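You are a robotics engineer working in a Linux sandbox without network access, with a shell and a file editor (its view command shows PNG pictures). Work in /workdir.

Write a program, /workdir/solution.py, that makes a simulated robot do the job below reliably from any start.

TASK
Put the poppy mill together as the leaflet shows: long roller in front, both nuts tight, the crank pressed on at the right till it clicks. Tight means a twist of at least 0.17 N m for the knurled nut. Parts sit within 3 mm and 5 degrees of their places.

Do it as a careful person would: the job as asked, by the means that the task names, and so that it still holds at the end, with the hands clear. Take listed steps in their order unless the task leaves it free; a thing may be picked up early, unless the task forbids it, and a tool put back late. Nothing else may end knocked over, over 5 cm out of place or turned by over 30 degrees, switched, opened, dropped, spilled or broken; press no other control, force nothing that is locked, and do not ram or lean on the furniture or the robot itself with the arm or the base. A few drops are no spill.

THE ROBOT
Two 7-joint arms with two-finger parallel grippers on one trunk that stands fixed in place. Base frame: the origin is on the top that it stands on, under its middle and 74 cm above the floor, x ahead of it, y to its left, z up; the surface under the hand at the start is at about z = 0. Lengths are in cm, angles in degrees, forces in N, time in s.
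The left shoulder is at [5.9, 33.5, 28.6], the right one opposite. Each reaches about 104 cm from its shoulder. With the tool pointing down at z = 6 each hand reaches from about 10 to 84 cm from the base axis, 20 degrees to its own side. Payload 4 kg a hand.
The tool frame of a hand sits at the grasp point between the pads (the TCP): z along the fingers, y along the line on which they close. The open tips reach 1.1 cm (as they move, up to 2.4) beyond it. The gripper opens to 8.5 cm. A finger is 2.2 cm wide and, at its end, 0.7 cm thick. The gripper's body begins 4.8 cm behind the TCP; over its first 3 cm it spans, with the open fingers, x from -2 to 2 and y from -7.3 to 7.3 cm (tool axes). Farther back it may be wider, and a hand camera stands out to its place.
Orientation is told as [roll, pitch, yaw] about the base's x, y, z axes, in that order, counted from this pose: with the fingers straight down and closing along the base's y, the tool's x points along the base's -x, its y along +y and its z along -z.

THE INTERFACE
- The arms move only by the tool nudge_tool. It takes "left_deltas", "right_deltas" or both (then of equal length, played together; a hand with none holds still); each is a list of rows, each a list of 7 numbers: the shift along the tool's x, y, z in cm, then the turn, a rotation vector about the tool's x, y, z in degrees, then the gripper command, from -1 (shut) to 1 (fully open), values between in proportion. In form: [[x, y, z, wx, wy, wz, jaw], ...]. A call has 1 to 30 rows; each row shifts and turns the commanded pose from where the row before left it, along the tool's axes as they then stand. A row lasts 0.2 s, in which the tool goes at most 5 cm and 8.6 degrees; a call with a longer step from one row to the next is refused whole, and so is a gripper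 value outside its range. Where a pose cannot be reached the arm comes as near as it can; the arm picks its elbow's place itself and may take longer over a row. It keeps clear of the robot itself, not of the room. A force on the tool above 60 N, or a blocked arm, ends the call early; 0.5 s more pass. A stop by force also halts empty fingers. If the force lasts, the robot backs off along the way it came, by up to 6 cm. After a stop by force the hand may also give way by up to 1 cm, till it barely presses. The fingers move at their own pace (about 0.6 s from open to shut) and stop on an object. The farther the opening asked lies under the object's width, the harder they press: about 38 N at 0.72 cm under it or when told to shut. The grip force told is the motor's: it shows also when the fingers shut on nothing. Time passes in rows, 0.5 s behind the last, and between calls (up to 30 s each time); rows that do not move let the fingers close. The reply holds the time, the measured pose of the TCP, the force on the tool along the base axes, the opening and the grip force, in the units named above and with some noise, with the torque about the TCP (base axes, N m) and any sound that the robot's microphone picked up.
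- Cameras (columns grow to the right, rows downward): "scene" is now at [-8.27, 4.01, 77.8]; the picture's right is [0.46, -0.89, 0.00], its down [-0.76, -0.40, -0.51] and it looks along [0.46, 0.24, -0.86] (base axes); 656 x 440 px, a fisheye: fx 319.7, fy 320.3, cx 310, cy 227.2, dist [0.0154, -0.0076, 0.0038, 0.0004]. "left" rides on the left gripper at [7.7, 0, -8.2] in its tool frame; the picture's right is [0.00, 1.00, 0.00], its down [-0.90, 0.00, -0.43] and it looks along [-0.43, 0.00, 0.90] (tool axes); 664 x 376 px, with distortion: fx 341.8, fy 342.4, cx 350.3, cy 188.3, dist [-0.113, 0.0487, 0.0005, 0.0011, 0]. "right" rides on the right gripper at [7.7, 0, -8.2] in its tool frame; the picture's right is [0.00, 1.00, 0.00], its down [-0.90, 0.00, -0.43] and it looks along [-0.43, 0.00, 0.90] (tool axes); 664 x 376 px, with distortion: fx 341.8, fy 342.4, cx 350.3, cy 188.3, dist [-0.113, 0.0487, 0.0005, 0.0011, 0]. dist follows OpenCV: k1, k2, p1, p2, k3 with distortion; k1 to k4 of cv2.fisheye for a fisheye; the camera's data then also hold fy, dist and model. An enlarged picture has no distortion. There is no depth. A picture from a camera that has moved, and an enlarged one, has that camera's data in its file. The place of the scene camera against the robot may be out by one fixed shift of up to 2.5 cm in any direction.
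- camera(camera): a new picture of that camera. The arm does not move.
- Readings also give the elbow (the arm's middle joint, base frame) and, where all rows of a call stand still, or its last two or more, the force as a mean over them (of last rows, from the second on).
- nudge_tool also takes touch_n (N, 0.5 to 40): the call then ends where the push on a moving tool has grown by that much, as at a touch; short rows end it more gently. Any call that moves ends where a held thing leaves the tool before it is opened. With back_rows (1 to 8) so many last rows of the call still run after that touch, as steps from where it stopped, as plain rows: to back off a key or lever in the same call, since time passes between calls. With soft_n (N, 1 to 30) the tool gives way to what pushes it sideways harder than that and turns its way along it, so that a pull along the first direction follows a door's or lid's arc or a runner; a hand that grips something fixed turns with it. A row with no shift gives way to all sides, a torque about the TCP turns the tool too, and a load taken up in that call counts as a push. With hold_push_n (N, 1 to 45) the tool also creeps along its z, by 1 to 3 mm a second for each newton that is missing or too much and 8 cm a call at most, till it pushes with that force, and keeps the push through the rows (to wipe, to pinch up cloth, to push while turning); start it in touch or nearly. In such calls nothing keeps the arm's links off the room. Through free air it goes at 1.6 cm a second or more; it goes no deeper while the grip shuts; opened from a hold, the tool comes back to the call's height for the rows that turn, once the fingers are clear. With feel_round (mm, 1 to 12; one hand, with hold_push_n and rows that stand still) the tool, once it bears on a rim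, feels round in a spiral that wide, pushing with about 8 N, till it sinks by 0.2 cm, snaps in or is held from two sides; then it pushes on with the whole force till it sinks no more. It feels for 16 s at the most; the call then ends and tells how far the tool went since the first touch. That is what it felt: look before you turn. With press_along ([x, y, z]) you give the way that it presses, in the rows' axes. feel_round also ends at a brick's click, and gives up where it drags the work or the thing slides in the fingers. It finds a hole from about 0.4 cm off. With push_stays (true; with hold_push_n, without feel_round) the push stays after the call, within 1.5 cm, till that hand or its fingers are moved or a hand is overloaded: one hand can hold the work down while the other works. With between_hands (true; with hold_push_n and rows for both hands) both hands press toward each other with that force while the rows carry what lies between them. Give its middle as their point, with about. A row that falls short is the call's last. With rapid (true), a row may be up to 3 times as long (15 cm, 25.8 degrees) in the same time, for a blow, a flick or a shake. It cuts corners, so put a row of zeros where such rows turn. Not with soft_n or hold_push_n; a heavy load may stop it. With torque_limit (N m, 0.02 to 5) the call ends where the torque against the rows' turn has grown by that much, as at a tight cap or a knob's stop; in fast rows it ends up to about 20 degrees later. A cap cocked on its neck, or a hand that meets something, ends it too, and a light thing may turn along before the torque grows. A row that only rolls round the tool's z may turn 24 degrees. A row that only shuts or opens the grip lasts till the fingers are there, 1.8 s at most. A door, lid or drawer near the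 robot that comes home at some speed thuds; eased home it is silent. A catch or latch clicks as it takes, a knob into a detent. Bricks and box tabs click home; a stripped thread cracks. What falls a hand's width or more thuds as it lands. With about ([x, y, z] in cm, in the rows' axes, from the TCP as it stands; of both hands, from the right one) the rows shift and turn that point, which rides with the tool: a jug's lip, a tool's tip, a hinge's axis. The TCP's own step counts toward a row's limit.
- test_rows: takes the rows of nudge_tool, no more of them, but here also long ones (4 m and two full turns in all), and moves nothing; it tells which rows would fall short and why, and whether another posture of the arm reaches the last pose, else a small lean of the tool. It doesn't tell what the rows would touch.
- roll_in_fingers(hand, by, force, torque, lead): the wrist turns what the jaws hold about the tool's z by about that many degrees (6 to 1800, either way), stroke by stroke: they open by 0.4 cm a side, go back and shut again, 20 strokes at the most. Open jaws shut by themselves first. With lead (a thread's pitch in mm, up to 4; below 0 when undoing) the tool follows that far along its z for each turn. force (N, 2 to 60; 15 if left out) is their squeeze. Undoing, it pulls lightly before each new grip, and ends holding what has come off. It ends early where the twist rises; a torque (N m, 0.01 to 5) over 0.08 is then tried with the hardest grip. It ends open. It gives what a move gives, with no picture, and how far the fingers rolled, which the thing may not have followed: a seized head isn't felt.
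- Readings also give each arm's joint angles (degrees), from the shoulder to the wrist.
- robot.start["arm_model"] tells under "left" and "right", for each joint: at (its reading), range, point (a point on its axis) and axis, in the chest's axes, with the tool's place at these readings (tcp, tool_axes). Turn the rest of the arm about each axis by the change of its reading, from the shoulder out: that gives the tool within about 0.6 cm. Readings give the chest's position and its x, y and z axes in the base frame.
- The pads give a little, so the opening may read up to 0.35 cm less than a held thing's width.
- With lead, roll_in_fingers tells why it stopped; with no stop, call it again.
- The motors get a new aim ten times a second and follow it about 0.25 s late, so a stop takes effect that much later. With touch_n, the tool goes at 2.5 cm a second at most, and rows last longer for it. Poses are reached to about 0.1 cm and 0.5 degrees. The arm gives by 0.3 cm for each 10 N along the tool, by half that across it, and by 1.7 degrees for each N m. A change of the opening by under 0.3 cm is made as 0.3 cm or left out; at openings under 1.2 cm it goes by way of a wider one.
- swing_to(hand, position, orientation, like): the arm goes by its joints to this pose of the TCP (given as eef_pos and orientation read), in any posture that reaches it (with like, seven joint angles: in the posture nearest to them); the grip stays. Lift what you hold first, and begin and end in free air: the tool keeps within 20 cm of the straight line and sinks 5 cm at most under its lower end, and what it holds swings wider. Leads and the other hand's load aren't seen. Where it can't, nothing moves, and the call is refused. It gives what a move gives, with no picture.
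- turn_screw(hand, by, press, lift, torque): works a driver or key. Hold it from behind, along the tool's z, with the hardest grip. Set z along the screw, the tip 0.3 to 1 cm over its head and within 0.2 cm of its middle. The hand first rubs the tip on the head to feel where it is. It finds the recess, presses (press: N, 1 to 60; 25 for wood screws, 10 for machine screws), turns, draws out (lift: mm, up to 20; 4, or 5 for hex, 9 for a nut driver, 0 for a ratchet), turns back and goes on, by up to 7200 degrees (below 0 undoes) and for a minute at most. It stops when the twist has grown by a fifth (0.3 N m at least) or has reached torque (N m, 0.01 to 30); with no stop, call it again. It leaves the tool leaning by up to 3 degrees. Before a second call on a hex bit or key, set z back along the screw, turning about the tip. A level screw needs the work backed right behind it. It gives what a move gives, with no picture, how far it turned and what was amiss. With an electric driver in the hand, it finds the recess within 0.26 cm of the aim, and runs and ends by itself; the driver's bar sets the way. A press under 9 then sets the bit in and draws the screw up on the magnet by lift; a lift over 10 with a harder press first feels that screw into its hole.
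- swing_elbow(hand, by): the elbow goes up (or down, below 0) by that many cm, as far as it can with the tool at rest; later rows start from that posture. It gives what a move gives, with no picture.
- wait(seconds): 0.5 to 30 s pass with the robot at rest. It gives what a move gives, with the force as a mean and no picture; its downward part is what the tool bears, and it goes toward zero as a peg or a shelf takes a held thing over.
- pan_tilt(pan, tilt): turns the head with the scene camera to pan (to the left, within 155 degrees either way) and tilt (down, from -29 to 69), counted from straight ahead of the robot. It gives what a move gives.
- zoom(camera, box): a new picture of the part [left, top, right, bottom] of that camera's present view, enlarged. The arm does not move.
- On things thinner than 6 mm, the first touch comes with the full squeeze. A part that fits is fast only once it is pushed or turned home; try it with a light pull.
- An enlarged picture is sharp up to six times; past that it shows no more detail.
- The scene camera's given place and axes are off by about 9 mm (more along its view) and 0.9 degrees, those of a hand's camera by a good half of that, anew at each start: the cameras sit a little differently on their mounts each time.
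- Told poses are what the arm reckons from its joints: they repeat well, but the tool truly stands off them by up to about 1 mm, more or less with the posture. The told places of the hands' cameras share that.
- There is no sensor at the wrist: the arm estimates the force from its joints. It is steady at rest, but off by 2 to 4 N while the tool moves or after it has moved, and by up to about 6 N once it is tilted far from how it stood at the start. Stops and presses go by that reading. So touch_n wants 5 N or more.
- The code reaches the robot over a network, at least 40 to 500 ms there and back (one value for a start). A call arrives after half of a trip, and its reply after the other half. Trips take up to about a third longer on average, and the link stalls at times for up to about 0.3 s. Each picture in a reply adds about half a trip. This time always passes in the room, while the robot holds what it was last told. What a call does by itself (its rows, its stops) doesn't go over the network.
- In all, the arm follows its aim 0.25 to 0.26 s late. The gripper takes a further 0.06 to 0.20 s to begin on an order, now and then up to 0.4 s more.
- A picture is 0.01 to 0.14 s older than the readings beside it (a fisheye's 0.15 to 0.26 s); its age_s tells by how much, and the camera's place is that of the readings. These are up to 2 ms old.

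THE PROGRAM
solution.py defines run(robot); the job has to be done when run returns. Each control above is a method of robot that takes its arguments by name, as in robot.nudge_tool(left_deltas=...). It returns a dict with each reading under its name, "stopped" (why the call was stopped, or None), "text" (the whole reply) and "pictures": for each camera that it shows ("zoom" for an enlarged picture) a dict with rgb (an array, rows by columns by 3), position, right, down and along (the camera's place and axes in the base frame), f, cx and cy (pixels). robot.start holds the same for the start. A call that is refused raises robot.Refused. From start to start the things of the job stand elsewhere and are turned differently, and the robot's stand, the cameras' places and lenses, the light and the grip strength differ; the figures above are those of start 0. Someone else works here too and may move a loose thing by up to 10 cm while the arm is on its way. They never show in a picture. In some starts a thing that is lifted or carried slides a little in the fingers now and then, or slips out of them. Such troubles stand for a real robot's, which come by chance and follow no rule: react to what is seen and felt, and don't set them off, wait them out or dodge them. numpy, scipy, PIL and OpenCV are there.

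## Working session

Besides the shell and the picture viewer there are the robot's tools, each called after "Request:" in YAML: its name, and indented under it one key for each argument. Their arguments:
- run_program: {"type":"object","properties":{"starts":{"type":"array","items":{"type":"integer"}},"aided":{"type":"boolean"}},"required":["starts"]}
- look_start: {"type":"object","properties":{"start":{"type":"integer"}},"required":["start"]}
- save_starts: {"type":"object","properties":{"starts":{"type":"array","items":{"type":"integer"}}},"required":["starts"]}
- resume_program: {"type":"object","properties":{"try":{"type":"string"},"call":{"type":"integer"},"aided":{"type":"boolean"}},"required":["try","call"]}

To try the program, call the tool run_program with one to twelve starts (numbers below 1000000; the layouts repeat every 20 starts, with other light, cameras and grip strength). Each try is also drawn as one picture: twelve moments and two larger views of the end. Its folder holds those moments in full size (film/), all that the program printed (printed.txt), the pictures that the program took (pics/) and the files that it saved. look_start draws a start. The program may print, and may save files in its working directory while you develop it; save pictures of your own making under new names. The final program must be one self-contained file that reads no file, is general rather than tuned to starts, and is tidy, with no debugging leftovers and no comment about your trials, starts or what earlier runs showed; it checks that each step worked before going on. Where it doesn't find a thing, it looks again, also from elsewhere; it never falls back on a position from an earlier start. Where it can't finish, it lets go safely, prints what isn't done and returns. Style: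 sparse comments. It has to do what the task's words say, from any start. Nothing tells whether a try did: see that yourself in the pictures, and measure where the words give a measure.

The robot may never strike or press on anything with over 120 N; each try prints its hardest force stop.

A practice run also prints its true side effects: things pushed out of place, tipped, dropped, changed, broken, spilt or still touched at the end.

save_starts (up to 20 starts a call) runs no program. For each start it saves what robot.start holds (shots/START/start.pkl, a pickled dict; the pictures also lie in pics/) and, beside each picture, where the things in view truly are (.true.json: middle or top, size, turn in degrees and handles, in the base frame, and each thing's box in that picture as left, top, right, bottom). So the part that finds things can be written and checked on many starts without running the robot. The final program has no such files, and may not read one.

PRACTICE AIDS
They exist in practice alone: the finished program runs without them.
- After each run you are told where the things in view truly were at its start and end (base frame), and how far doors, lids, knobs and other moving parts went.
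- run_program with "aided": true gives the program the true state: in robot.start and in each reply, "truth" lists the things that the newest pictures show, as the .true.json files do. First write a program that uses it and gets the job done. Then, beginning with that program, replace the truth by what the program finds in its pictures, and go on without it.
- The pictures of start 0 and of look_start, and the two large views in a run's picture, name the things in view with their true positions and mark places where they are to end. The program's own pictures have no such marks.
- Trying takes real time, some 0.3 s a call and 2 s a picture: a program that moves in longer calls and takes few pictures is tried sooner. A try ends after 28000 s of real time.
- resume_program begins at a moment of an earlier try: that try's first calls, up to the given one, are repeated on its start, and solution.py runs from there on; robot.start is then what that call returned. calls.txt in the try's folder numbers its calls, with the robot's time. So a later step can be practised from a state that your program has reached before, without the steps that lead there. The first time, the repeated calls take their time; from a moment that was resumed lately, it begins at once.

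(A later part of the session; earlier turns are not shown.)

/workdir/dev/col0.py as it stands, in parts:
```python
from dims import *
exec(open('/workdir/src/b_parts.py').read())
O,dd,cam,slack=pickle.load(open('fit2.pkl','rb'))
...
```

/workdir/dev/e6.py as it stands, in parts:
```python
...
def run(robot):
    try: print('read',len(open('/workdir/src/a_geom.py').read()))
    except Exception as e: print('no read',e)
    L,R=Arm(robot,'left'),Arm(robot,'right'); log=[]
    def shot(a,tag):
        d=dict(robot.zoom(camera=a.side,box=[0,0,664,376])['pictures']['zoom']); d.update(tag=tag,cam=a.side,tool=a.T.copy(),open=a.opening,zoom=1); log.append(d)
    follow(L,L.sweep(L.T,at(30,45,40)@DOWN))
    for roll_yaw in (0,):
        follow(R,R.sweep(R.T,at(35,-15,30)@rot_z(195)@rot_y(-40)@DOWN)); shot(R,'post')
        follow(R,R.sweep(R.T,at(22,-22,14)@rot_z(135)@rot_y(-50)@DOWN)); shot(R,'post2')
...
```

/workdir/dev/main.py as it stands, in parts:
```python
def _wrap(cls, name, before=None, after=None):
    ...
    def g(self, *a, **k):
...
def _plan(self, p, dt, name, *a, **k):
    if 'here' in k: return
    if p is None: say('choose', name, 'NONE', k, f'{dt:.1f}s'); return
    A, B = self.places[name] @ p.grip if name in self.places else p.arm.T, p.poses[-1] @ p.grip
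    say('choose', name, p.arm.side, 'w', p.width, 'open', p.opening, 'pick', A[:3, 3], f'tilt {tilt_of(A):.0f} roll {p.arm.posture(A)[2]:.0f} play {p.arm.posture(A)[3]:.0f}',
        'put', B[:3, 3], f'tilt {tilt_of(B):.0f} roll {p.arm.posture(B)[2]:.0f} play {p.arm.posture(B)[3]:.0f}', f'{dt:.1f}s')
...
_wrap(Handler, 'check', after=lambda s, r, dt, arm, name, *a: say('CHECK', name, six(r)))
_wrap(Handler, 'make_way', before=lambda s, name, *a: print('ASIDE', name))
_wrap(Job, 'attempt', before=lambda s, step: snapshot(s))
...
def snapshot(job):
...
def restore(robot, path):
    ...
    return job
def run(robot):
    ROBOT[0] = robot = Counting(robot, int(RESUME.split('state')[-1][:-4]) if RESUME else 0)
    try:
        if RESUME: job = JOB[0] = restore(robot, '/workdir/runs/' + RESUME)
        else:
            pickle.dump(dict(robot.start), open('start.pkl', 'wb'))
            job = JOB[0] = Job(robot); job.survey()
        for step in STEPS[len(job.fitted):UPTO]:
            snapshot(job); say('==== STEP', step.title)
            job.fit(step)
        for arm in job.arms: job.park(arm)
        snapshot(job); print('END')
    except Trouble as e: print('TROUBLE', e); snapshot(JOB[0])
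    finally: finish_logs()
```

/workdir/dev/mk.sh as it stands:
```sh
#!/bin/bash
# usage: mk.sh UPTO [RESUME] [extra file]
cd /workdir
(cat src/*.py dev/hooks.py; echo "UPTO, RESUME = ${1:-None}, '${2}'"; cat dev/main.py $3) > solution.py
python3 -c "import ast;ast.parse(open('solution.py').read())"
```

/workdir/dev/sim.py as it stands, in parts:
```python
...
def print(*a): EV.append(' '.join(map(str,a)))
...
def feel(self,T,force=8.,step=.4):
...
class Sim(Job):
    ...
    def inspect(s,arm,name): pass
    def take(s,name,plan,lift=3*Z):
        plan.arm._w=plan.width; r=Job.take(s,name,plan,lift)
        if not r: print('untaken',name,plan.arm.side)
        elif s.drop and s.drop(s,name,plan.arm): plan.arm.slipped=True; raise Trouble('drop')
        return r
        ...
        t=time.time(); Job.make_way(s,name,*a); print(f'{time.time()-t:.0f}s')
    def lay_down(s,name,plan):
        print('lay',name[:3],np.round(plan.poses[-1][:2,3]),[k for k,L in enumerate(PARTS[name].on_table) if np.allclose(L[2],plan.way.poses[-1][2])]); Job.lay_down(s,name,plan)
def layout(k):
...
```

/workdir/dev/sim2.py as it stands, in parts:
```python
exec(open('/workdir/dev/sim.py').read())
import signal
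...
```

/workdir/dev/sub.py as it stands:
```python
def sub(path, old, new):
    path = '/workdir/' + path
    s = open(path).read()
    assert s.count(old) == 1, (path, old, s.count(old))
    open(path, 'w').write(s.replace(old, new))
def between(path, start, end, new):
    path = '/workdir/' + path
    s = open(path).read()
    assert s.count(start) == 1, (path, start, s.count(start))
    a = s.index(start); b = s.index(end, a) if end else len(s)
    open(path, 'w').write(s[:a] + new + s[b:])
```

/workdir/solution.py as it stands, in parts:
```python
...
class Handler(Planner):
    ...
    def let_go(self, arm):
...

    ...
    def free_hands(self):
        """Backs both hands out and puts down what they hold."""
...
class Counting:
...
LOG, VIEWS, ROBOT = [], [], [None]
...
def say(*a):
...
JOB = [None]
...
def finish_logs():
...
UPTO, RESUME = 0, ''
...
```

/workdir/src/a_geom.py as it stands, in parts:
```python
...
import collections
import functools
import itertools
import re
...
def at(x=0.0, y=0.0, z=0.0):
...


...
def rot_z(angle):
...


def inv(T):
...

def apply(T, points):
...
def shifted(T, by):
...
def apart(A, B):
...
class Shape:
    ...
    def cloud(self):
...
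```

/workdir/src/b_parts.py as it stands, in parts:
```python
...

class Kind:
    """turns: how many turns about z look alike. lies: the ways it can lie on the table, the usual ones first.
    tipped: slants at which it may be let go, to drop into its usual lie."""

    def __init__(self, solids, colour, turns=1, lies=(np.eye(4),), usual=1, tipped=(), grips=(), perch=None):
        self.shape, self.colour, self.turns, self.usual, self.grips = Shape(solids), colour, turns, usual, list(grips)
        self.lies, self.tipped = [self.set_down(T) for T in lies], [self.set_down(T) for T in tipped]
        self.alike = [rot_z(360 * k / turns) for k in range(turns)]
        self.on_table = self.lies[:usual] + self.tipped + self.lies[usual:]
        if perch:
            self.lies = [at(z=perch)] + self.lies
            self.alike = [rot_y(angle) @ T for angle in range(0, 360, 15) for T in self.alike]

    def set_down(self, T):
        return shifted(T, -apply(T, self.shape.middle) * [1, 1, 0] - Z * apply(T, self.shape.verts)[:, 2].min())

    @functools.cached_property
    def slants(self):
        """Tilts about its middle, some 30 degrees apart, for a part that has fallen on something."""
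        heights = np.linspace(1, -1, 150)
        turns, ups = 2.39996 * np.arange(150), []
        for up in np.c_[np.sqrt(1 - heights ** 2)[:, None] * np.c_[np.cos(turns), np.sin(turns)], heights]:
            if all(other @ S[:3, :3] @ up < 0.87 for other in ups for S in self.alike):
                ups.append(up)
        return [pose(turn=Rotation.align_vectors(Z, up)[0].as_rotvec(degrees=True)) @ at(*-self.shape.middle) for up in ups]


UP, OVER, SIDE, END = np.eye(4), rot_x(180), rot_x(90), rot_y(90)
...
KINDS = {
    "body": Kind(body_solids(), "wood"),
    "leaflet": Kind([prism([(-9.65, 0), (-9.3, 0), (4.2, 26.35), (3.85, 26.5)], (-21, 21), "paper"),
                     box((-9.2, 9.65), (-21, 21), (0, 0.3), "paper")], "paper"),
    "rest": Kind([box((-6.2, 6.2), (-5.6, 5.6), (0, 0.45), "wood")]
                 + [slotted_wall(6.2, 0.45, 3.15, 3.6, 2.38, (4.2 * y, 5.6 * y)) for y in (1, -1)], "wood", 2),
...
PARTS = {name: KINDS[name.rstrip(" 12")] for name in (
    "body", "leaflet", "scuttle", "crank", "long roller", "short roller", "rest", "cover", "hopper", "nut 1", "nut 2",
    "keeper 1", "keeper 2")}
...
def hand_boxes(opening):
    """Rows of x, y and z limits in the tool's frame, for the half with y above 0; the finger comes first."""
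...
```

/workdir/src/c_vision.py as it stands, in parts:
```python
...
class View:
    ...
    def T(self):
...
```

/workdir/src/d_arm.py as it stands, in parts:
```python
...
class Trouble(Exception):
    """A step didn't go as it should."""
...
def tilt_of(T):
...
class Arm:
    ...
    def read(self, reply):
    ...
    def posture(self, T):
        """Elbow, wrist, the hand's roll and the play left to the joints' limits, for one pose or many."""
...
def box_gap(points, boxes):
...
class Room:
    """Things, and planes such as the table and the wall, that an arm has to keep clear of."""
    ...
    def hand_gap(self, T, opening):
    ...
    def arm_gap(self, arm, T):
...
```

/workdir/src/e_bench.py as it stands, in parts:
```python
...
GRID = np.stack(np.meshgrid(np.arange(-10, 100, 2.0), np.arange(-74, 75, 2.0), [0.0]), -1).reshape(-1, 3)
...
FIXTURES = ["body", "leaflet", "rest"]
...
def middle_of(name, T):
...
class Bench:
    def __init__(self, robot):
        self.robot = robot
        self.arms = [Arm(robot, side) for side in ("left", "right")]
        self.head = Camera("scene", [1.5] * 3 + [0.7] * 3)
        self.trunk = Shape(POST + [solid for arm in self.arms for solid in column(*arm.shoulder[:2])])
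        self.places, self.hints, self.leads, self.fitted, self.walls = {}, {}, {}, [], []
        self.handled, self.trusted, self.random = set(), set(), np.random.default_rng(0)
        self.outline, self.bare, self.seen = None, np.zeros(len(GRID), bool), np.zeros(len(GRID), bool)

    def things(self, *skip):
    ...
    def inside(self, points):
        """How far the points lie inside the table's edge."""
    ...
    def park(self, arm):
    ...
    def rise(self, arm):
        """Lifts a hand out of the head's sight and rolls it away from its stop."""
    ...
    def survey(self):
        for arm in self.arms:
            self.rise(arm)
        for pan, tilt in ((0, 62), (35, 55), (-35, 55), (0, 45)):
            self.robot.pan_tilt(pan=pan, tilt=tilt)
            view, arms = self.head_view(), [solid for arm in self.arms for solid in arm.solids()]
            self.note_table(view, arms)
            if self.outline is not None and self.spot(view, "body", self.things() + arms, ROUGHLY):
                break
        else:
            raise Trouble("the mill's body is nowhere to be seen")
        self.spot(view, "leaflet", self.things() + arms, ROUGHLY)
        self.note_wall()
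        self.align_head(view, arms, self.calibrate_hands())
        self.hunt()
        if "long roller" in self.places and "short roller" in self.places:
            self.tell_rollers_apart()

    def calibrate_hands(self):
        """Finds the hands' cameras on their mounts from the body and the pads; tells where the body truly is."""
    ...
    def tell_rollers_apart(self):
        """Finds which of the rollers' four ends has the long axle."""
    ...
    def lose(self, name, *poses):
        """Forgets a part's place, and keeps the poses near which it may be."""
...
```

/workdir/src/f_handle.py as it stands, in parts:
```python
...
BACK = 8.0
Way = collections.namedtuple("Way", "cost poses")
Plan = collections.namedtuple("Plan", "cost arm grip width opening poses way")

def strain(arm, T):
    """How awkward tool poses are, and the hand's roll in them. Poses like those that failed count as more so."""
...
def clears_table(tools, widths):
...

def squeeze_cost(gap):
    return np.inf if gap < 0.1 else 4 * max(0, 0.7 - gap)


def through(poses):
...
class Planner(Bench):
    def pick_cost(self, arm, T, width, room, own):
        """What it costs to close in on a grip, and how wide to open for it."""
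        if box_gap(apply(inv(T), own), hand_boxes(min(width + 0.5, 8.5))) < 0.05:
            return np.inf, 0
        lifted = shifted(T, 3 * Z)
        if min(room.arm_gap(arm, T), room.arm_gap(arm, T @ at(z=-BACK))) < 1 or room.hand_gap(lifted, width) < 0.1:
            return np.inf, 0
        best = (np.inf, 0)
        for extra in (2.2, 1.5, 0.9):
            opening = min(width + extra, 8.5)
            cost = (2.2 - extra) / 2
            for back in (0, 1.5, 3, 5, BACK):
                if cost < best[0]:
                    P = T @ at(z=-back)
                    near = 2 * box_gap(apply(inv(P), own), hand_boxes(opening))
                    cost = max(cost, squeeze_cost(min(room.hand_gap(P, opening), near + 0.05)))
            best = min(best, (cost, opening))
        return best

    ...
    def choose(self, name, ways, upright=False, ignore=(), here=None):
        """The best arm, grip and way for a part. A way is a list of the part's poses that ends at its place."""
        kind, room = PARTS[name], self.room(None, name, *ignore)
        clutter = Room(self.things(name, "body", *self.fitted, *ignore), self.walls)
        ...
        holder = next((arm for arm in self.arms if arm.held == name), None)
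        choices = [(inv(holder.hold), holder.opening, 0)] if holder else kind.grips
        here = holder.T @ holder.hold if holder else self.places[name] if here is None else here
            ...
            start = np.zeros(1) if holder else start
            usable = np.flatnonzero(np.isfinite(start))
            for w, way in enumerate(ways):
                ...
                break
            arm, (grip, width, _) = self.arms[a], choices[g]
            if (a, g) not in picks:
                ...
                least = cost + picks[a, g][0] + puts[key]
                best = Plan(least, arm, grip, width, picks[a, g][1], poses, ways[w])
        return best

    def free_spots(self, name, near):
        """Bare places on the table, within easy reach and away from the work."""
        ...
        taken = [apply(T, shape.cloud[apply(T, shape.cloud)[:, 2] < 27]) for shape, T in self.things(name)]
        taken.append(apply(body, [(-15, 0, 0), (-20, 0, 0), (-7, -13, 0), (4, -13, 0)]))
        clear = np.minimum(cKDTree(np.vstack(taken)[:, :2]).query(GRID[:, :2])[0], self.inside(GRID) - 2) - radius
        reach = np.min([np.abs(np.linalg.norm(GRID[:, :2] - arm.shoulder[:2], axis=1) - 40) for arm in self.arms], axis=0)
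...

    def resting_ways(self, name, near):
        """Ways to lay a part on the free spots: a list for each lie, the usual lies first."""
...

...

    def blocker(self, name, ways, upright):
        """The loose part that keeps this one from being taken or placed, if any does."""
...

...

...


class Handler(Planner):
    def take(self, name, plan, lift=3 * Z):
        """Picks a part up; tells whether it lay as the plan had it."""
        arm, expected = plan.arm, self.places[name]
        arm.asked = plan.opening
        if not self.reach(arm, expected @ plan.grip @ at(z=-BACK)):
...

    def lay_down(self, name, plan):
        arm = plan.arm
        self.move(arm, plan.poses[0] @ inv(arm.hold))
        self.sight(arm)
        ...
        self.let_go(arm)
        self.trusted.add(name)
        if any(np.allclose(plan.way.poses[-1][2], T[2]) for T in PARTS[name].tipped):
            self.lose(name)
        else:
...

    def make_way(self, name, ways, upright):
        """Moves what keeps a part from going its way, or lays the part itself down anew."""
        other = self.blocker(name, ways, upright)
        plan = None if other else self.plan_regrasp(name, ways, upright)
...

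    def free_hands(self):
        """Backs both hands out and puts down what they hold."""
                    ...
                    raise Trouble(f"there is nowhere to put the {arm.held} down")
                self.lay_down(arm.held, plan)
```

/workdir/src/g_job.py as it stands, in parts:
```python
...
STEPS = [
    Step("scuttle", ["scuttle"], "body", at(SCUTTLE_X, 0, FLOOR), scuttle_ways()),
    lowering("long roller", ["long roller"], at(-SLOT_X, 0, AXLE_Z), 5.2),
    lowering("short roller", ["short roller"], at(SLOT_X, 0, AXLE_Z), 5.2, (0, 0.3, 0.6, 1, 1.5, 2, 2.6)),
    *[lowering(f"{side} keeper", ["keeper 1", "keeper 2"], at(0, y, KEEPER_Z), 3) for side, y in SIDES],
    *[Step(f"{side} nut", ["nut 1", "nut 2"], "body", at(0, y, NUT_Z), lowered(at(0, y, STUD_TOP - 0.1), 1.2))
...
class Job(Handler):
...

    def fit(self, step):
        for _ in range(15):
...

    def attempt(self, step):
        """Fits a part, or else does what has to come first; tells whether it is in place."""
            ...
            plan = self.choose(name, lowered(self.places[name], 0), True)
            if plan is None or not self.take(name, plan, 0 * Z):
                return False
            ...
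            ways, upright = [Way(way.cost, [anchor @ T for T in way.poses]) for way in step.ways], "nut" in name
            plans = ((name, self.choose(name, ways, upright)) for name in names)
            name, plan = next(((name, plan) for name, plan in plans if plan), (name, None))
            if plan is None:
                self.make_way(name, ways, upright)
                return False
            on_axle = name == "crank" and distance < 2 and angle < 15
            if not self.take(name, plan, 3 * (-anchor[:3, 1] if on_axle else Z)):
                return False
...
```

```bash
cd /workdir; cat > /tmp/e.py <<'E'
exec(open('/workdir/dev/sub.py').read())
sub('src/b_parts.py',"""        self.shape, self.colour, self.turns, self.usual, self.grips = Shape(solids), colour, turns, usual, list(grips)
""","""        self.shape, self.colour, self.turns, self.usual, self.pinches = Shape(solids), colour, turns, usual, grips
""")
sub('src/b_parts.py',"""    @functools.cached_property
    def slants(self):""",'''    @functools.cached_property
    def grips(self):
        """The pinches that leave room for the hand: poses, widths, costs, and a number shared by those that are alike."""
        roomy = [(G, width, cost) for G, width, cost in self.pinches
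                 if box_gap(apply(inv(G), self.shape.cloud), hand_boxes(min(width + 0.5, 8.5))) > 0.05]
        poses, widths, costs = (np.array(column) for column in zip(*roomy))
        marks = np.sin((np.array(self.alike)[:, None] @ poses).reshape(-1, len(poses), 16) @ np.sqrt(np.arange(2, 18))).sum(0)
        return Grips(poses, widths, costs, np.unique(marks.round(6), return_inverse=True)[1])

    @functools.cached_property
    def slants(self):''')
sub('src/b_parts.py',"""class Kind:""","""Grips = collections.namedtuple("Grips", "poses widths costs family")


class Kind:""")
sub('src/f_handle.py',"""        if box_gap(apply(inv(T), own), hand_boxes(min(width + 0.5, 8.5))) < 0.05:
            return np.inf, 0
""","")
between('src/f_handle.py','def squeeze_cost','def squeeze_cost','')  if False else None
sub('src/f_handle.py','''def squeeze_cost(gap):''','''def grasp_strain(arm, T, grips):
    """How awkward each grip is on a part with this pose, and the hand's roll in it."""
    tools, (cost, roll) = T @ grips.poses, np.full((2, len(grips.poses)), np.inf)
    k = (tilt_of(tools) < 70) & clears_table(tools, grips.widths)
    cost[k], roll[k] = strain(arm, tools[k])
    cost[k] = np.maximum(cost[k], strain(arm, tools[k] @ at(z=-BACK))[0]) + grips.costs[k]
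    return cost, roll


def squeeze_cost(gap):''')
between('src/f_handle.py',"        choices = [(inv(holder.hold)","            usable = np.flatnonzero","""        grips, widths = (inv(holder.hold)[None], np.array([holder.opening])) if holder else kind.grips[:2]
        here = holder.T @ holder.hold if holder else self.places[name] if here is None else here
        options = []
        for arm in [holder] if holder else self.arms:
            start, roll = (np.zeros(1), arm.posture(arm.T[None])[2]) if holder else grasp_strain(arm, here, kind.grips)
""")
sub('src/f_handle.py',"arm, (grip, width, _) = self.arms[a], choices[g]","arm, grip, width = self.arms[a], grips[g], widths[g]")
between('src/f_handle.py',"    def resting_ways","    def blocker",'''    def resting_ways(self, name, near, shun=()):
        """Ways to lay a part on the free spots: a list for each lie, the usual lies first."""
        spots, groups = self.free_spots(name, near, shun), []
        for lie in PARTS[name].on_table:
            yaws = range(0, 360 // PARTS[name].turns, 30) if abs(lie[2, 2]) > 0.99 else range(0, 360, 30)
            groups.append([Way(0.4 * rank, [at(*spot + 3 * Z) @ rot_z(yaw) @ lie, at(*spot) @ rot_z(yaw) @ lie])
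                           for (rank, spot), yaw in itertools.product(enumerate(spots), yaws)])
        return groups

    def plan_aside(self, name, near, shun=()):
        return next(filter(None, (self.choose(name, ways) for ways in self.resting_ways(name, near, shun))), None)

    def plan_regrasp(self, name, ways, upright):
        """A plan that lays a part down where the least is left to do, counting any further changes of grip."""
        kind, groups = PARTS[name], self.resting_ways(name, middle_of(name, self.places[name]))
        rests, left = sum(groups, []), []
        for k, group in enumerate(groups):
            for way in group:
                onward = k < kind.usual and self.choose(name, ways, upright, here=way.poses[-1])
                left.append(onward.cost if onward else 6 if kind.is_tipped(way.poses[-1]) else np.inf)
        holds = np.full((len(rests), 2, kind.grips.family.max() + 1), np.inf)
        for (k, way), (a, arm) in itertools.product(enumerate(rests), enumerate(self.arms)):
            np.minimum.at(holds[k, a], kind.grips.family, grasp_strain(arm, way.poses[-1], kind.grips)[0] + way.cost)
        for _ in range(3):
            left = np.minimum(left, 4 + np.min(holds + np.min(holds.T + left, axis=2).T, axis=(1, 2)))
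        return self.choose(name, [Way(way.cost + rest, way.poses) for way, rest in zip(rests, left) if rest < np.inf])

''')
sub('src/f_handle.py',"def free_spots(self, name, near):","def free_spots(self, name, near, shun):")
sub('src/f_handle.py',"(-7, -13, 0), (4, -13, 0)]))","(-7, -13, 0), (4, -13, 0)]))\n        taken += shun")
sub('src/f_handle.py',"any(np.allclose(plan.way.poses[-1][2], T[2]) for T in PARTS[name].tipped)","PARTS[name].is_tipped(plan.way.poses[-1])")
sub('src/b_parts.py',"""    @functools.cached_property
    def grips(self):""","""    def is_tipped(self, T):
        return any(np.allclose(T[2], slant[2]) for slant in self.tipped)

    @functools.cached_property
    def grips(self):""")
between('src/f_handle.py',"    def blocker","class Handler",'''    def plan_clearing(self, name, ways, upright):
        """A plan that puts aside the loose part that keeps this one from being taken or placed, if any does."""
        loose = [n for n in self.places if n not in FIXTURES + self.fitted + [name]]
        plan = self.choose(name, ways, upright, loose) if loose else None
        if plan is None:
            return None
        poses = through(plan.poses)
        tools = [T @ plan.grip for T in poses + [self.places[name]]]

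        def gap(other):
            room = Room([(PARTS[other].shape, self.places[other])], [])
            return min([room.hand_gap(T, plan.opening) for T in tools] + [room.arm_gap(plan.arm, T) for T in tools]
                       + [room.gap(apply(T, PARTS[name].shape.cloud[::2])) for T in poses])

        shun = [apply(T, [(0, y, -z) for y in (-5, 5) for z in (0, 8, 16)]) for T in tools]
        blockers = [other for other in sorted(loose, key=gap) if gap(other) < 1]
        return next(filter(None, (self.plan_aside(n, middle_of(n, self.places[n]), shun) for n in blockers)), None)


''')
sub('src/f_handle.py','"cost arm grip width opening poses way"','"name cost arm grip width opening poses way"')
sub('src/f_handle.py',"best = Plan(least,","best = Plan(name, least,")
between('src/f_handle.py',"        other = self.blocker(name, ways, upright)","    def free_hands","""        plan = (self.plan_clearing(name, ways, upright) or self.plan_regrasp(name, ways, upright)
                or self.plan_clearing(name, sum(self.resting_ways(name, middle_of(name, self.places[name])), []), False))
        if plan is None:
            self.lose(name)
            raise Trouble(f"neither hand can get hold of the {name}")
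        if self.take(plan):
            self.lay_down(plan)

""")
sub('src/f_handle.py',"def take(self, name, plan, lift=3 * Z):","def take(self, plan, lift=3 * Z):")
sub('src/f_handle.py',"        arm, expected = plan.arm, self.places[name]\n","        name, arm, expected = plan.name, plan.arm, self.places[plan.name]\n")
sub('src/f_handle.py',"""    def lay_down(self, name, plan):
        arm = plan.arm
""","""    def lay_down(self, plan):
        name, arm = plan.name, plan.arm
""")
sub('src/f_handle.py',"self.lay_down(arm.held, plan)","self.lay_down(plan)")
sub('src/g_job.py',"self.take(name, plan, 0 * Z)","self.take(plan, 0 * Z)")
sub('src/g_job.py',"""            plans = ((name, self.choose(name, ways, upright)) for name in names)
            name, plan = next(((name, plan) for name, plan in plans if plan), (name, None))
""","""            plan = next(filter(None, (self.choose(name, ways, upright) for name in names)), None)
""")
sub('src/g_job.py',"""            on_axle = name == "crank" and distance < 2 and angle < 15
            if not self.take(name, plan, 3""","""            name, on_axle = plan.name, name == "crank" and distance < 2 and angle < 15
            if not self.take(plan, 3""")
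sub('dev/sim.py',"""    def take(s,name,plan,lift=3*Z):
        plan.arm._w=plan.width; r=Job.take(s,name,plan,lift)""","""    def take(s,plan,lift=3*Z):
        name=plan.name; plan.arm._w=plan.width; r=Job.take(s,plan,lift)""")
sub('dev/sim.py',"def lay_down(s,name,plan):\n        ","def lay_down(s,plan):\n        name=plan.name; ")
sub('dev/sim.py',"Job.lay_down(s,name,plan)","Job.lay_down(s,plan)")
E
python3 /tmp/e.py; export OMP_NUM_THREADS=1 OPENBLAS_NUM_THREADS=1; python3 - <<'E'
exec(open('/workdir/dev/env.py').read())
for n,k in KINDS.items():
    if k.pinches: t=time.time(); g=k.grips; print(n,len(k.pinches),len(g.poses),g.family.max()+1,round(time.time()-t,1))
E
(timeout 540 python3 dev/sim2.py 0 100 > /tmp/a.txt 2>&1 & timeout 540 python3 dev/sim2.py 100 200 > /tmp/b.txt 2>&1; wait); cat /tmp/a.txt /tmp/b.txt | grep -c OK;  cat /tmp/a.txt /tmp/b.txt | grep -v 'OK .* [0-9]s $' | awk '/BAD/ || /untaken/ || /!/ || /Error/|| gsub(/lay/,"lay")>2' | cut -c1-260
```

```text
scuttle 336 106 106 0.3
long roller 1152 864 36 0.4
short roller 1152 864 18 0.4
keeper 432 374 187 0.1
nut 2304 2304 95 0.5
crank 384 206 206 0.1
hopper 480 204 102 0.5
cover 1392 560 291 0.9
91
1 BAD L 9 nut 1 lie 2 [35. 16.] 16s lay nut [41. 12.] [1] | 2s | lay nut [41. 12.] [1] | 3s | lay nut [41. 12.] [1] | 2s | lay nut [41. 12.] [1] | 2s | lay nut [41. 12.] [1] | 2s | lay nut [41. 12.] [1] | 2s | lay nut [41. 12.] [1] | 2s
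2 BAD L 16 short roller lie 0 [ 21. -28.] 43s ! neither hand can get hold of the short roller
6 BAD L 9 nut 1 lie 1 [42. 12.] 16s lay nut [41. 12.] [1] | 3s | lay nut [41. 12.] [1] | 2s | lay nut [41. 12.] [1] | 2s | lay nut [41. 12.] [1] | 2s | lay nut [41. 12.] [1] | 2s | lay nut [41. 12.] [1] | 2s | lay nut [41. 12.] [1] | 2s
7 BAD L 18 nut 2 lie 2 [19. 13.] 15s lay nut [36.  7.] [1] | 3s | lay nut [35.  6.] [1] | 2s | lay nut [35.  6.] [1] | 2s | lay nut [35.  6.] [1] | 2s | lay nut [35.  6.] [1] | 2s | lay nut [35.  6.] [1] | 2s | lay nut [35.  6.] [1] | 2s
12 BAD L 12 short roller lie 0 [ 30. -17.] 77s ! neither hand can get hold of the short roller
14 BAD L 3 hopper lie 2 [26. -6.] 4s ! neither hand can get hold of the hopper
15 BAD L 18 nut 2 lie 2 [20. 13.] 15s lay nut [36.  7.] [1] | 3s | lay nut [35.  6.] [1] | 2s | lay nut [35.  6.] [1] | 2s | lay nut [35.  6.] [1] | 2s | lay nut [35.  6.] [1] | 2s | lay nut [35.  6.] [1] | 2s | lay nut [35.  6.] [1] | 2s
16 BAD L 11 nut 1 lie 2 [36.  9.] 26s lay nut [40. 14.] [2] | 4s | lay nut [40. 14.] [2] | 4s | lay nut [40. 14.] [2] | 4s | lay nut [40. 14.] [2] | 4s | lay nut [40. 14.] [2] | 4s | lay nut [40. 14.] [2] | 4s | lay nut [40. 14.] [2] | 3s
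35 BAD L 2 keeper 1 lie 4 [44.  6.] 29s lay kee [44. 18.] [2] | 4s | lay kee [44. 18.] [2] | 4s | lay kee [44. 18.] [2] | 4s | lay kee [44. 18.] [2] | 4s | lay kee [44. 18.] [2] | 4s | lay kee [44. 18.] [2] | 4s | lay kee [44. 18.] [2] | 4s
36 BAD L 8 long roller lie 0 [ 51. -15.] 3s ! neither hand can get hold of the long roller
45 BAD L 18 nut 1 lie 2 [22.  4.] 20s lay nut [35.  6.] [1] | 3s | lay nut [35.  6.] [1] | 3s | lay nut [35.  6.] [1] | 3s | lay nut [35.  6.] [1] | 3s | lay nut [35.  6.] [1] | 3s | lay nut [35.  6.] [1] | 3s | lay nut [35.  6.] [1] | 2s
49 OK  L 1 keeper 1 lie 4 [27. 10.] 28s lay kee [14. 14.] [3] | 4s | untaken keeper 1 left | 7s | untaken keeper 1 left | 7s | lay kee [19.  5.] [1] | 5s | lay kee [18.  6.] [0] | 5s
101 BAD L 6 cover lie 2 [ 42. -29.] 18s lay cov [ 44. -49.] [4] | 2s | lay cov [ 44. -49.] [4] | 2s | lay cov [ 44. -49.] [4] | 3s | lay cov [ 44. -49.] [4] | 3s | lay cov [ 44. -49.] [4] | 3s | lay cov [ 44. -49.] [4] | 2s | lay cov [ 44. -49.] [4] | 2s
105 BAD L 6 nut 2 lie 2 [42.  8.] 21s lay nut [38.  9.] [1] | 3s | lay nut [37.  8.] [1] | 3s | lay nut [37.  8.] [1] | 3s | lay nut [37.  8.] [1] | 3s | lay nut [37.  8.] [1] | 3s | lay nut [37.  8.] [1] | 3s | lay nut [37.  8.] [1] | 3s
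106 BAD L 11 cover lie 1 [93. 11.] 17s lay cov [46. 25.] [4] | 3s | lay cov [46. 25.] [4] | 2s | lay cov [46. 25.] [4] | 2s | lay cov [46. 25.] [4] | 2s | lay cov [46. 25.] [4] | 2s | lay cov [46. 25.] [4] | 2s | lay cov [46. 25.] [4] | 3s
107 OK  L 3 nut 2 lie 2 [49.  1.] 14s lay hop [44. 40.] [0] | 5s | lay nut [46. 25.] [1] | 3s | lay nut [45. 20.] [1] | 3s | lay nut [44. 20.] [0] | 3s
110 BAD L 12 cover lie 1 [ 57. -10.] 2s ! neither hand can get hold of the cover
111 BAD L 10 long roller lie 0 [ 28. -11.] 3s ! neither hand can get hold of the long roller
128 BAD L 14 nut 2 lie 2 [39. 14.] 17s lay nut [34.  7.] [1] | 3s | lay nut [33.  6.] [1] | 2s | lay nut [33.  6.] [1] | 2s | lay nut [33.  6.] [1] | 2s | lay nut [33.  6.] [1] | 2s | lay nut [33.  6.] [1] | 2s | lay nut [33.  6.] [1] | 2s
135 BAD L 10 nut 1 lie 2 [31. 11.] 19s lay nut [36.  9.] [1] | 3s | lay nut [37.  8.] [1] | 3s | lay nut [37.  8.] [1] | 2s | lay nut [37.  8.] [1] | 3s | lay nut [37.  8.] [1] | 3s | lay nut [37.  8.] [1] | 3s | lay nut [37.  8.] [1] | 3s
136 BAD L 19 long roller lie 0 [45. -3.] 5s ! neither hand can get hold of the long roller
138 OK  L 13 nut 1 lie 2 [34. 17.] 8s lay nut [46. 29.] [1] | 2s | lay nut [47. 30.] [1] | 2s | lay nut [46. 30.] [0] | 2s
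140 BAD L 12 nut 2 lie 2 [21. -3.] 18s lay nut [36. 11.] [1] | 2s | lay nut [35.  8.] [1] | 3s | lay nut [35.  8.] [1] | 3s | lay nut [35.  8.] [1] | 3s | lay nut [35.  8.] [1] | 3s | lay nut [35.  8.] [1] | 3s | lay nut [35.  8.] [1] | 2s
142 BAD L 1 scuttle lie 2 [27. 16.] 92s lay scu [20. 15.] [2] | 11s | lay scu [20. 15.] [2] | 14s | lay scu [20. 15.] [2] | 13s | lay scu [20. 15.] [2] | 13s | lay scu [20. 15.] [2] | 13s | lay scu [20. 15.] [2] | 14s | lay scu [20. 15.] [2] | 14s
148 BAD L 2 nut 2 lie 1 [29.  1.] 16s lay nut [23.  4.] [1] | 3s | lay nut [23.  4.] [1] | 2s | lay nut [23.  4.] [1] | 2s | lay nut [23.  4.] [1] | 2s | lay nut [23.  4.] [1] | 2s | lay nut [23.  4.] [1] | 2s | lay nut [23.  4.] [1] | 2s
```

```bash
cd /workdir; cat > /tmp/e.py <<'E'
exec(open('/workdir/dev/sub.py').read())
between('src/f_handle.py',"    def plan_regrasp","    def plan_clearing",'''    def effort_left(self, name, groups, ways, upright):
        """For each way of laying a part down, what it then takes to bring it home, counting further changes of grip."""
        kind, rests, left = PARTS[name], sum(groups, []), []
        for k, group in enumerate(groups):
            for way in group:
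                onward = k < kind.usual and self.choose(name, ways, upright, here=way.poses[-1])
                left.append(onward.cost if onward else 6 if kind.is_tipped(way.poses[-1]) else np.inf)
        holds = np.full((len(rests), 2, kind.grips.family.max() + 1), np.inf)
        for (k, way), (a, arm) in itertools.product(enumerate(rests), enumerate(self.arms)):
            np.minimum.at(holds[k, a], kind.grips.family, grasp_strain(arm, way.poses[-1], kind.grips)[0] + way.cost)
        for _ in range(3):
            left = np.minimum(left, 4 + np.min(holds + np.min(holds.T + left, axis=2).T, axis=(1, 2)))
        return [Way(way.cost + effort, way.poses) for way, effort in zip(rests, left) if effort < np.inf]

    def plan_regrasp(self, name, ways, upright):
        """A plan that lays a part down where it can be taken in a better way."""
        groups = self.resting_ways(name, middle_of(name, self.places[name]))
        if not any(self.choose(name, group) for group in groups):
            return None
        rests = self.effort_left(name, groups, ways, upright)
        while plan := self.choose(name, rests):
            there, better = plan.way.poses[-1], [way for way in rests if way.cost < plan.way.cost - 3]
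            if PARTS[name].is_tipped(there) or self.choose(name, ways, upright, here=there) or self.choose(name, better, here=there):
                return plan
            rests = [way for way in rests if way is not plan.way]
        return None

''')
E
python3 /tmp/e.py; export OMP_NUM_THREADS=1 OPENBLAS_NUM_THREADS=1; 
(timeout 560 python3 dev/sim2.py 1,6,7,15,16,35,45,49,53,57,59,64,69,29,0,26,67,68,83,85,65 > /tmp/a.txt 2>&1 & timeout 560 python3 dev/sim2.py 101,105,106,107,113,127,128,130,135,138,140,142,148,150,162,169 > /tmp/b.txt 2>&1; wait); cat /tmp/a.txt /tmp/b.txt | cut -c1-220
```

```text
1 OK  L 9 nut 1 lie 2 [35. 16.] 8s lay nut [44. 23.] [1] | 4s | lay nut [44. 20.] [0] | 3s
6 OK  L 9 nut 1 lie 1 [42. 12.] 7s lay nut [41. 12.] [1] | 4s | lay nut [40. 12.] [0] | 3s
7 OK  L 18 nut 2 lie 2 [19. 13.] 9s lay nut [27. 14.] [1] | 4s | lay nut [36.  6.] [0] | 4s
15 OK  L 18 nut 2 lie 2 [20. 13.] 9s lay nut [27. 14.] [1] | 4s | lay nut [36.  6.] [0] | 4s
16 OK  L 11 nut 1 lie 2 [36.  9.] 10s lay nut [ 41. -12.] [1] | 5s | lay nut [ 40. -12.] [0] | 4s
35 OK  L 2 keeper 1 lie 4 [44.  6.] 10s lay kee [45. 17.] [2] | 6s | lay kee [46. 28.] [0] | 4s
45 OK  L 18 nut 1 lie 2 [22.  4.] 18s lay nut [ 9. 12.] [1] | 5s | untaken nut 1 left | 6s | lay nut [37.  6.] [1] | 3s | lay nut [36.  6.] [0] | 3s
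49 OK  L 1 keeper 1 lie 4 [27. 10.] 29s lay kee [14. 14.] [3] | 5s | untaken keeper 1 left | 7s | untaken keeper 1 left | 6s | lay kee [19.  5.] [1] | 5s | lay kee [18.  6.] [0] | 5s
53 OK  L 15 scuttle lie 3 [14. -4.] 70s lay scu [44. 44.] [4] | 34s | lay scu [44. 47.] [0] | 35s
57 OK  L 2 nut 2 lie 2 [48. -2.] 14s lay hop [44. 40.] [0] | 4s | lay nut [50. 23.] [1] | 4s | lay nut [45. 20.] [1] | 3s | lay nut [44. 20.] [0] | 3s
59 OK  L 15 nut 1 lie 2 [34. 21.] 5s lay nut [46. 27.] [1] | 2s | lay nut [46. 28.] [0] | 2s
64 OK  L 10 cover lie 2 [ 59. -12.] 9s lay cov [43. 14.] [4] | 5s | lay cov [42. 15.] [2] | 3s
69 OK  L 2 nut 1 lie 2 [35.  8.] 8s lay nut [46. 27.] [1] | 5s | lay nut [44. 20.] [0] | 3s
29 OK  L 18 scuttle lie 2 [22.  8.] 45s lay scu [50. 21.] [2] | 22s | lay scu [49. 20.] [0] | 21s
0 OK  L 17 nut 2 lie 1 [32. 28.] 6s lay nut [41. 12.] [1] | 2s | lay nut [40. 12.] [0] | 3s
26 OK  L 17 keeper 2 lie 2 [43. 32.] 4s lay kee [46. 18.] [0] | 4s
67 OK  L 15 keeper 2 lie 2 [18. -5.] 9s lay kee [44. 18.] [2] | 5s | lay kee [42. 18.] [0] | 4s
68 OK  L 10 keeper 2 lie 2 [35.  7.] 13s lay kee [44. 24.] [2] | 8s | lay kee [44. 22.] [0] | 4s
83 OK  L 15 keeper 1 lie 2 [19. 15.] 11s lay kee [44. 18.] [2] | 6s | lay kee [42. 18.] [0] | 4s
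85 OK  L 14 scuttle lie 4 [21.  4.] 36s lay scu [20.  5.] [4] | 17s | lay scu [23.  3.] [0] | 17s
65 OK  L 4 scuttle lie 2 [28. 12.] 34s lay scu [48. 32.] [2] | 17s | lay scu [47. 34.] [0] | 17s
101 OK  L 6 cover lie 2 [ 42. -29.] 11s lay cov [ 45. -48.] [4] | 7s | lay cov [ 43. -48.] [2] | 3s
105 OK  L 6 nut 2 lie 2 [42.  8.] 13s lay nut [41. 20.] [1] | 5s | lay nut [41. 12.] [1] | 5s | lay nut [40. 12.] [0] | 3s
106 OK  L 11 cover lie 1 [93. 11.] 10s lay cov [47. 26.] [4] | 6s | lay cov [45. 26.] [2] | 3s
107 OK  L 3 nut 2 lie 2 [49.  1.] 13s lay hop [44. 40.] [0] | 3s | lay nut [46. 25.] [1] | 3s | lay nut [45. 20.] [1] | 3s | lay nut [44. 20.] [0] | 3s
113 OK  L 6 scuttle lie 3 [36.  6.] 48s lay scu [58. 36.] [4] | 23s | lay scu [47. 37.] [0] | 23s
127 OK  L 10 scuttle lie 3 [23. -0.] 48s lay scu [58. 32.] [4] | 22s | lay scu [47. 35.] [0] | 24s
128 OK  L 14 nut 2 lie 2 [39. 14.] 13s lay nut [37. 18.] [1] | 4s | lay nut [35.  6.] [1] | 5s | lay nut [34.  6.] [0] | 3s
130 OK  L 14 keeper 2 lie 1 [35. 14.] 2s lay hop [22.  4.] [0] | 1s
135 BAD L 10 nut 1 lie 2 [31. 11.] 33s lay nut [36.  8.] [2] | 5s | lay nut [36.  8.] [2] | 5s | lay nut [36.  8.] [2] | 4s | lay nut [36.  8.] [2] | 5s | lay nut [36.  8.] [2] | 4s | lay nut [36.  8.] [2] | 4s | lay nut
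138 OK  L 13 nut 1 lie 2 [34. 17.] 6s lay nut [29. 20.] [1] | 3s | lay nut [46. 30.] [0] | 2s
140 BAD L 12 nut 2 lie 2 [21. -3.] 11s ! neither hand can get hold of the nut 2
142 BAD L 1 scuttle lie 2 [27. 16.] 102s lay scu [16. 16.] [2] | 16s | lay scu [16. 16.] [2] | 14s | lay scu [16. 16.] [2] | 15s | lay scu [16. 16.] [2] | 13s | lay scu [16. 16.] [2] | 14s | lay scu [16. 16.] [2] | 14s |
148 OK  L 2 nut 2 lie 1 [29.  1.] 8s lay nut [39. 14.] [1] | 5s | lay nut [46. 26.] [0] | 3s
150 OK  L 10 scuttle lie 2 [31.  3.] 45s lay scu [48. 32.] [2] | 21s | lay scu [47. 34.] [0] | 23s
162 OK  L 11 scuttle lie 4 [54. -8.] 24s lay scu [ 45. -26.] [4] | 12s | lay scu [ 44. -23.] [0] | 11s
169 OK  L 18 keeper 2 lie 2 [38.  2.] 12s lay hop [46. 36.] [0] | 2s | lay kee [40.  8.] [2] | 5s | lay kee [46. 18.] [0] | 4s
```

```bash
cd /workdir; cat > /tmp/e.py <<'E'
exec(open('/workdir/dev/sub.py').read())
between('src/f_handle.py',"    def free_spots","    def plan_aside",'''    def free_spots(self, name, near, shun):
        """Bare places on the table, within easy reach and away from the work and from all that is tall."""
        points = np.vstack([apply(T, shape.cloud) for shape, T in self.things(name)])
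        low, tall = points[points[:, 2] < 27], points[points[:, 2] > 9]
        taken = np.vstack([low, apply(self.places["body"], [(-15, 0, 0), (-20, 0, 0), (-7, -13, 0), (4, -13, 0)]), *shun])
        clear = np.minimum(cKDTree(taken[:, :2]).query(GRID[:, :2])[0], self.inside(GRID) - 2) - PARTS[name].shape.radius
        reach = np.min([np.abs(np.linalg.norm(GRID[:, :2] - arm.shoulder[:2], axis=1) - 43) for arm in self.arms], axis=0)
        cost = np.maximum(8 - clear, 0) + np.maximum(22 - cKDTree(tall[:, :2]).query(GRID[:, :2])[0], 0) / 3 + reach / 3
        cost += (np.linalg.norm(GRID - near, axis=1) + np.linalg.norm(GRID - self.places["body"][:3, 3], axis=1)) / 20
        cost += np.where(clear > 2, 3 * ~self.seen, np.inf)
        spots = []
        while len(spots) < 4 and np.isfinite(cost.min()):
            spots.append(GRID[np.argmin(cost)])
            cost[np.linalg.norm(GRID - spots[-1], axis=1) < 12] = np.inf
        return spots

    def resting_ways(self, name, near, shun=()):
        """Ways to lay a part on the free spots, other than it has lain before: a list for each lie."""
        spots, groups = self.free_spots(name, near, shun), []
        for lie in PARTS[name].on_table:
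            yaws = range(0, 360 // PARTS[name].turns, 30) if abs(lie[2, 2]) > 0.99 else range(0, 360, 30)
            rests = [(rank, at(*spot) @ rot_z(yaw) @ lie) for rank, spot in enumerate(spots) for yaw in yaws]
            groups.append([Way(0.4 * rank, [shifted(T, 3 * Z), T]) for rank, T in rests
                           if all(max(apart(T, P)) > 5 for P in self.lain[name])])
        return groups

''')
sub('src/f_handle.py',"Way(way.cost + effort, way.poses)","Way(way.cost + 2.5 * effort, way.poses)")
sub('src/f_handle.py',"way.cost < plan.way.cost - 3]","way.cost < plan.way.cost - 9]")
sub('src/f_handle.py',"        self.trusted.add(name)\n","        self.trusted.add(name)\n        self.lain[name].append(plan.way.poses[-1])\n")
sub('src/e_bench.py',"""        self.handled, self.trusted, self.random = set(), set(), np.random.default_rng(0)
""","""        self.handled, self.trusted, self.lain = set(), set(), collections.defaultdict(list)
        self.random = np.random.default_rng(0)
""")
E
python3 /tmp/e.py; export OMP_NUM_THREADS=1 OPENBLAS_NUM_THREADS=1; 
(timeout 560 python3 dev/sim2.py 1,6,7,15,16,35,45,49,57,59,64,69,0,26,67,68,83,85 > /tmp/a.txt 2>&1 & timeout 560 python3 dev/sim2.py 101,105,106,107,128,130,135,138,140,142,148,162,169,110,14 > /tmp/b.txt 2>&1; wait); cat /tmp/a.txt /tmp/b.txt | cut -c1-220
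```

```text
1 OK  L 9 nut 1 lie 2 [35. 16.] 8s lay nut [48. 43.] [1] | 4s | lay nut [48. 24.] [0] | 3s
6 OK  L 9 nut 1 lie 1 [42. 12.] 7s lay nut [46. 19.] [1] | 3s | lay nut [46. 18.] [0] | 3s
7 OK  L 18 nut 2 lie 2 [19. 13.] 8s lay nut [48. 43.] [1] | 4s | lay nut [48. 42.] [0] | 3s
15 OK  L 18 nut 2 lie 2 [20. 13.] 7s lay nut [48. 43.] [1] | 4s | lay nut [48. 42.] [0] | 3s
16 OK  L 11 nut 1 lie 2 [36.  9.] 7s lay nut [ 47. -24.] [1] | 3s | lay nut [ 48. -24.] [0] | 3s
35 OK  L 2 keeper 1 lie 4 [44.  6.] 8s lay kee [48. 26.] [2] | 4s | lay kee [48. 24.] [0] | 3s
45 OK  L 18 nut 1 lie 2 [22.  4.] 8s lay nut [21.  8.] [1] | 2s | lay nut [46. 19.] [1] | 2s | lay nut [46. 18.] [0] | 2s
49 OK  L 1 keeper 1 lie 4 [27. 10.] 10s lay kee [48. 46.] [3] | 5s | lay kee [48. 44.] [0] | 4s
57 OK  L 2 nut 2 lie 2 [48. -2.] 11s lay hop [48. 40.] [0] | 4s | lay nut [47. 24.] [1] | 4s | lay nut [48. 24.] [0] | 2s
59 OK  L 15 nut 1 lie 2 [34. 21.] 5s lay nut [48. 25.] [1] | 3s | lay nut [48. 26.] [0] | 2s
64 OK  L 10 cover lie 2 [ 59. -12.] 8s lay cov [46. 17.] [3] | 4s | lay cov [46. 19.] [1] | 3s
69 OK  L 2 nut 1 lie 2 [35.  8.] 5s lay nut [48. 25.] [1] | 3s | lay nut [48. 24.] [0] | 2s
0 OK  L 17 nut 2 lie 1 [32. 28.] 4s lay nut [49. 24.] [1] | 2s | lay nut [48. 24.] [0] | 2s
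26 OK  L 17 keeper 2 lie 2 [43. 32.] 3s lay kee [48. 24.] [0] | 3s
67 OK  L 15 keeper 2 lie 2 [18. -5.] 10s lay kee [50. 26.] [2] | 5s | lay kee [48. 26.] [0] | 4s
68 OK  L 10 keeper 2 lie 2 [35.  7.] 9s lay kee [48. 28.] [2] | 5s | lay kee [48. 26.] [0] | 4s
83 OK  L 15 keeper 1 lie 2 [19. 15.] 8s lay kee [48. 24.] [2] | 4s | lay kee [48. 14.] [0] | 4s
85 OK  L 14 scuttle lie 4 [21.  4.] 36s lay scu [55. 42.] [4] | 18s | lay scu [55. 41.] [0] | 17s
101 OK  L 6 cover lie 2 [ 42. -29.] 8s lay cov [ 43. -56.] [3] | 4s | lay cov [ 42. -55.] [1] | 3s
105 OK  L 6 nut 2 lie 2 [42.  8.] 7s lay nut [48. 31.] [1] | 3s | lay nut [48. 30.] [0] | 3s
106 OK  L 11 cover lie 1 [93. 11.] 7s lay cov [29.  4.] [3] | 4s | lay cov [28.  5.] [1] | 3s
107 OK  L 3 nut 2 lie 2 [49.  1.] 9s lay hop [48. 26.] [0] | 4s | lay nut [44. 53.] [1] | 3s | lay nut [48. 42.] [0] | 2s
128 OK  L 14 nut 2 lie 2 [39. 14.] 6s lay nut [48. 27.] [1] | 3s | lay nut [48. 26.] [0] | 2s
130 OK  L 14 keeper 2 lie 1 [35. 14.] 2s lay hop [54. 40.] [0] | 1s
135 OK  L 10 nut 1 lie 2 [31. 11.] 5s lay nut [48. 25.] [1] | 3s | lay nut [48. 24.] [0] | 2s
138 OK  L 13 nut 1 lie 2 [34. 17.] 5s lay nut [54. 41.] [1] | 3s | lay nut [48. 30.] [0] | 2s
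140 OK  L 12 nut 2 lie 2 [21. -3.] 7s lay nut [48. 45.] [1] | 3s | lay nut [22.  8.] [0] | 3s
142 OK  L 1 scuttle lie 2 [27. 16.] 28s lay scu [48. 49.] [2] | 13s | lay scu [ 41. -55.] [0] | 14s
148 OK  L 2 nut 2 lie 1 [29.  1.] 6s lay nut [48. 23.] [1] | 3s | lay nut [48. 24.] [0] | 2s
162 OK  L 11 scuttle lie 4 [54. -8.] 33s lay scu [ 44. -21.] [2] | 9s | lay scu [ 43. -22.] [2] | 12s | lay scu [ 45. -23.] [0] | 11s
169 OK  L 18 keeper 2 lie 2 [38.  2.] 12s lay hop [48. 40.] [0] | 2s | lay kee [47. 19.] [2] | 5s | lay kee [46. 18.] [0] | 4s
110 BAD L 12 cover lie 1 [ 57. -10.] 1s ! neither hand can get hold of the cover
14 BAD L 3 hopper lie 2 [26. -6.] 3s ! neither hand can get hold of the hopper
```

```bash
cd /workdir; cat > /tmp/e.py <<'E'
exec(open('/workdir/dev/sub.py').read())
between('src/g_job.py',"    def fit(self, step):","    def attempt",'''    def persist(self, title, action, tries):
        """Tries an action, each time with the hands free, till it tells that it has worked."""
        for _ in range(tries):
            try:
                self.free_hands()
                if action():
                    return
            except (Trouble, self.robot.Refused) as trouble:
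                print(f"{title}: {trouble}")
        raise Trouble(f"no success with the {title}")

    def fit(self, step):
        self.persist(step.title, lambda: self.attempt(step), 20)

    def stand_clear(self):
        for arm in self.arms:
            self.park(arm)
        return True

    def finish(self):
        """Leaves the hands empty and clear of the work; as a last resort, sets a part down right where it is."""
        try:
            self.persist("last moves", self.stand_clear, 4)
        except Trouble:
            for arm in self.arms:
                with contextlib.suppress(Trouble, self.robot.Refused):
                    if arm.held:
                        arm.feel(shifted(arm.T, -arm.T[2, 3] * Z), 6)
                        self.let_go(arm)

''')
sub('src/a_geom.py',"import functools\n","import contextlib\nimport functools\n")
open('/workdir/src/h_run.py','w').write('''

def run(robot):
    job = Job(robot)
    try:
        job.persist("survey", job.survey, 3)
        for step in STEPS:
            job.fit(step)
    except Trouble as trouble:
        print(f"Stopped: {trouble}.")
    finally:
        job.finish()
    left = [step.title for step in STEPS[len(job.fitted):]]
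    print(f"Not fitted: {', '.join(left)}." if left else "The poppy mill is put together.")
''')
sub('src/e_bench.py',"""        for arm in self.arms:
            self.rise(arm)
""","""        self.places = {}
        for camera in [self.head] + [arm.camera for arm in self.arms]:
            camera.fix.T = np.eye(4)
        for arm in self.arms:
            self.rise(arm)
""")
sub('src/e_bench.py',"""            self.tell_rollers_apart()
""","""            self.tell_rollers_apart()
        return True
""")
between('dev/main.py',"def run(robot):",None,'''_run = run
def run(robot):
    ROBOT[0] = robot = Counting(robot, int(RESUME.split('state')[-1][:-4]) if RESUME else 0)
    try:
        if RESUME:
            job = JOB[0] = restore(robot, '/workdir/runs/' + RESUME)
            try:
                for step in STEPS[len(job.fitted):UPTO]: job.fit(step)
                print('END')
            except Trouble as e: print('TROUBLE', e)
            job.finish()
        else:
            pickle.dump(dict(robot.start), open('start.pkl', 'wb'))
            del STEPS[len(STEPS) if UPTO is None else UPTO:]
            _run(robot)
        snapshot(JOB[0])
    finally: finish_logs()
_wrap(Job, '__init__', before=lambda s, r: JOB.__setitem__(0, s))
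_wrap(Job, 'fit', before=lambda s, step: say('==== STEP', step.title))
_wrap(Handler, 'lay_down', before=lambda s, p: print('LAY', p.name, p.poses[-1][:2, 3].round(), [k for k, L in enumerate(PARTS[p.name].on_table) if np.allclose(L[2], p.way.poses[-1][2])]))
''')
sub('dev/main.py',"_wrap(Handler, 'make_way', before=lambda s, name, *a: print('ASIDE', name))","_wrap(Handler, 'make_way', before=lambda s, name, *a: say('MAKE WAY', name))")
sub('dev/main.py',"    if 'here' in k: return\n","    if 'here' in k: return\n    name = p.name if p else name\n")
E
python3 /tmp/e.py; dev/mk.sh None; python3 -m pyflakes solution.py 2>&1 | head; OMP_NUM_THREADS=1 python3 dev/sim.py 3 8 15
```

```text
python3.13: No module named pyflakes
3 True 11s 
8 True 12s lay hop [48. 36.] [0] | 1s
15 True 8s lay hop [48. 20.] [0] | 1s
```

```bash
cd /workdir; cat > /tmp/e.py <<'E'
exec(open('/workdir/dev/sub.py').read())
sub('src/e_bench.py',"self.outline, self.bare, self.seen = None,","self.outline, self.bare, self.seen = np.array([[1, 0, -100.0]]),")
sub('src/e_bench.py',"if self.outline is not None and self.spot(","if self.spot(")
E
python3 /tmp/e.py; dev/mk.sh None
```

```text
(no output)
```

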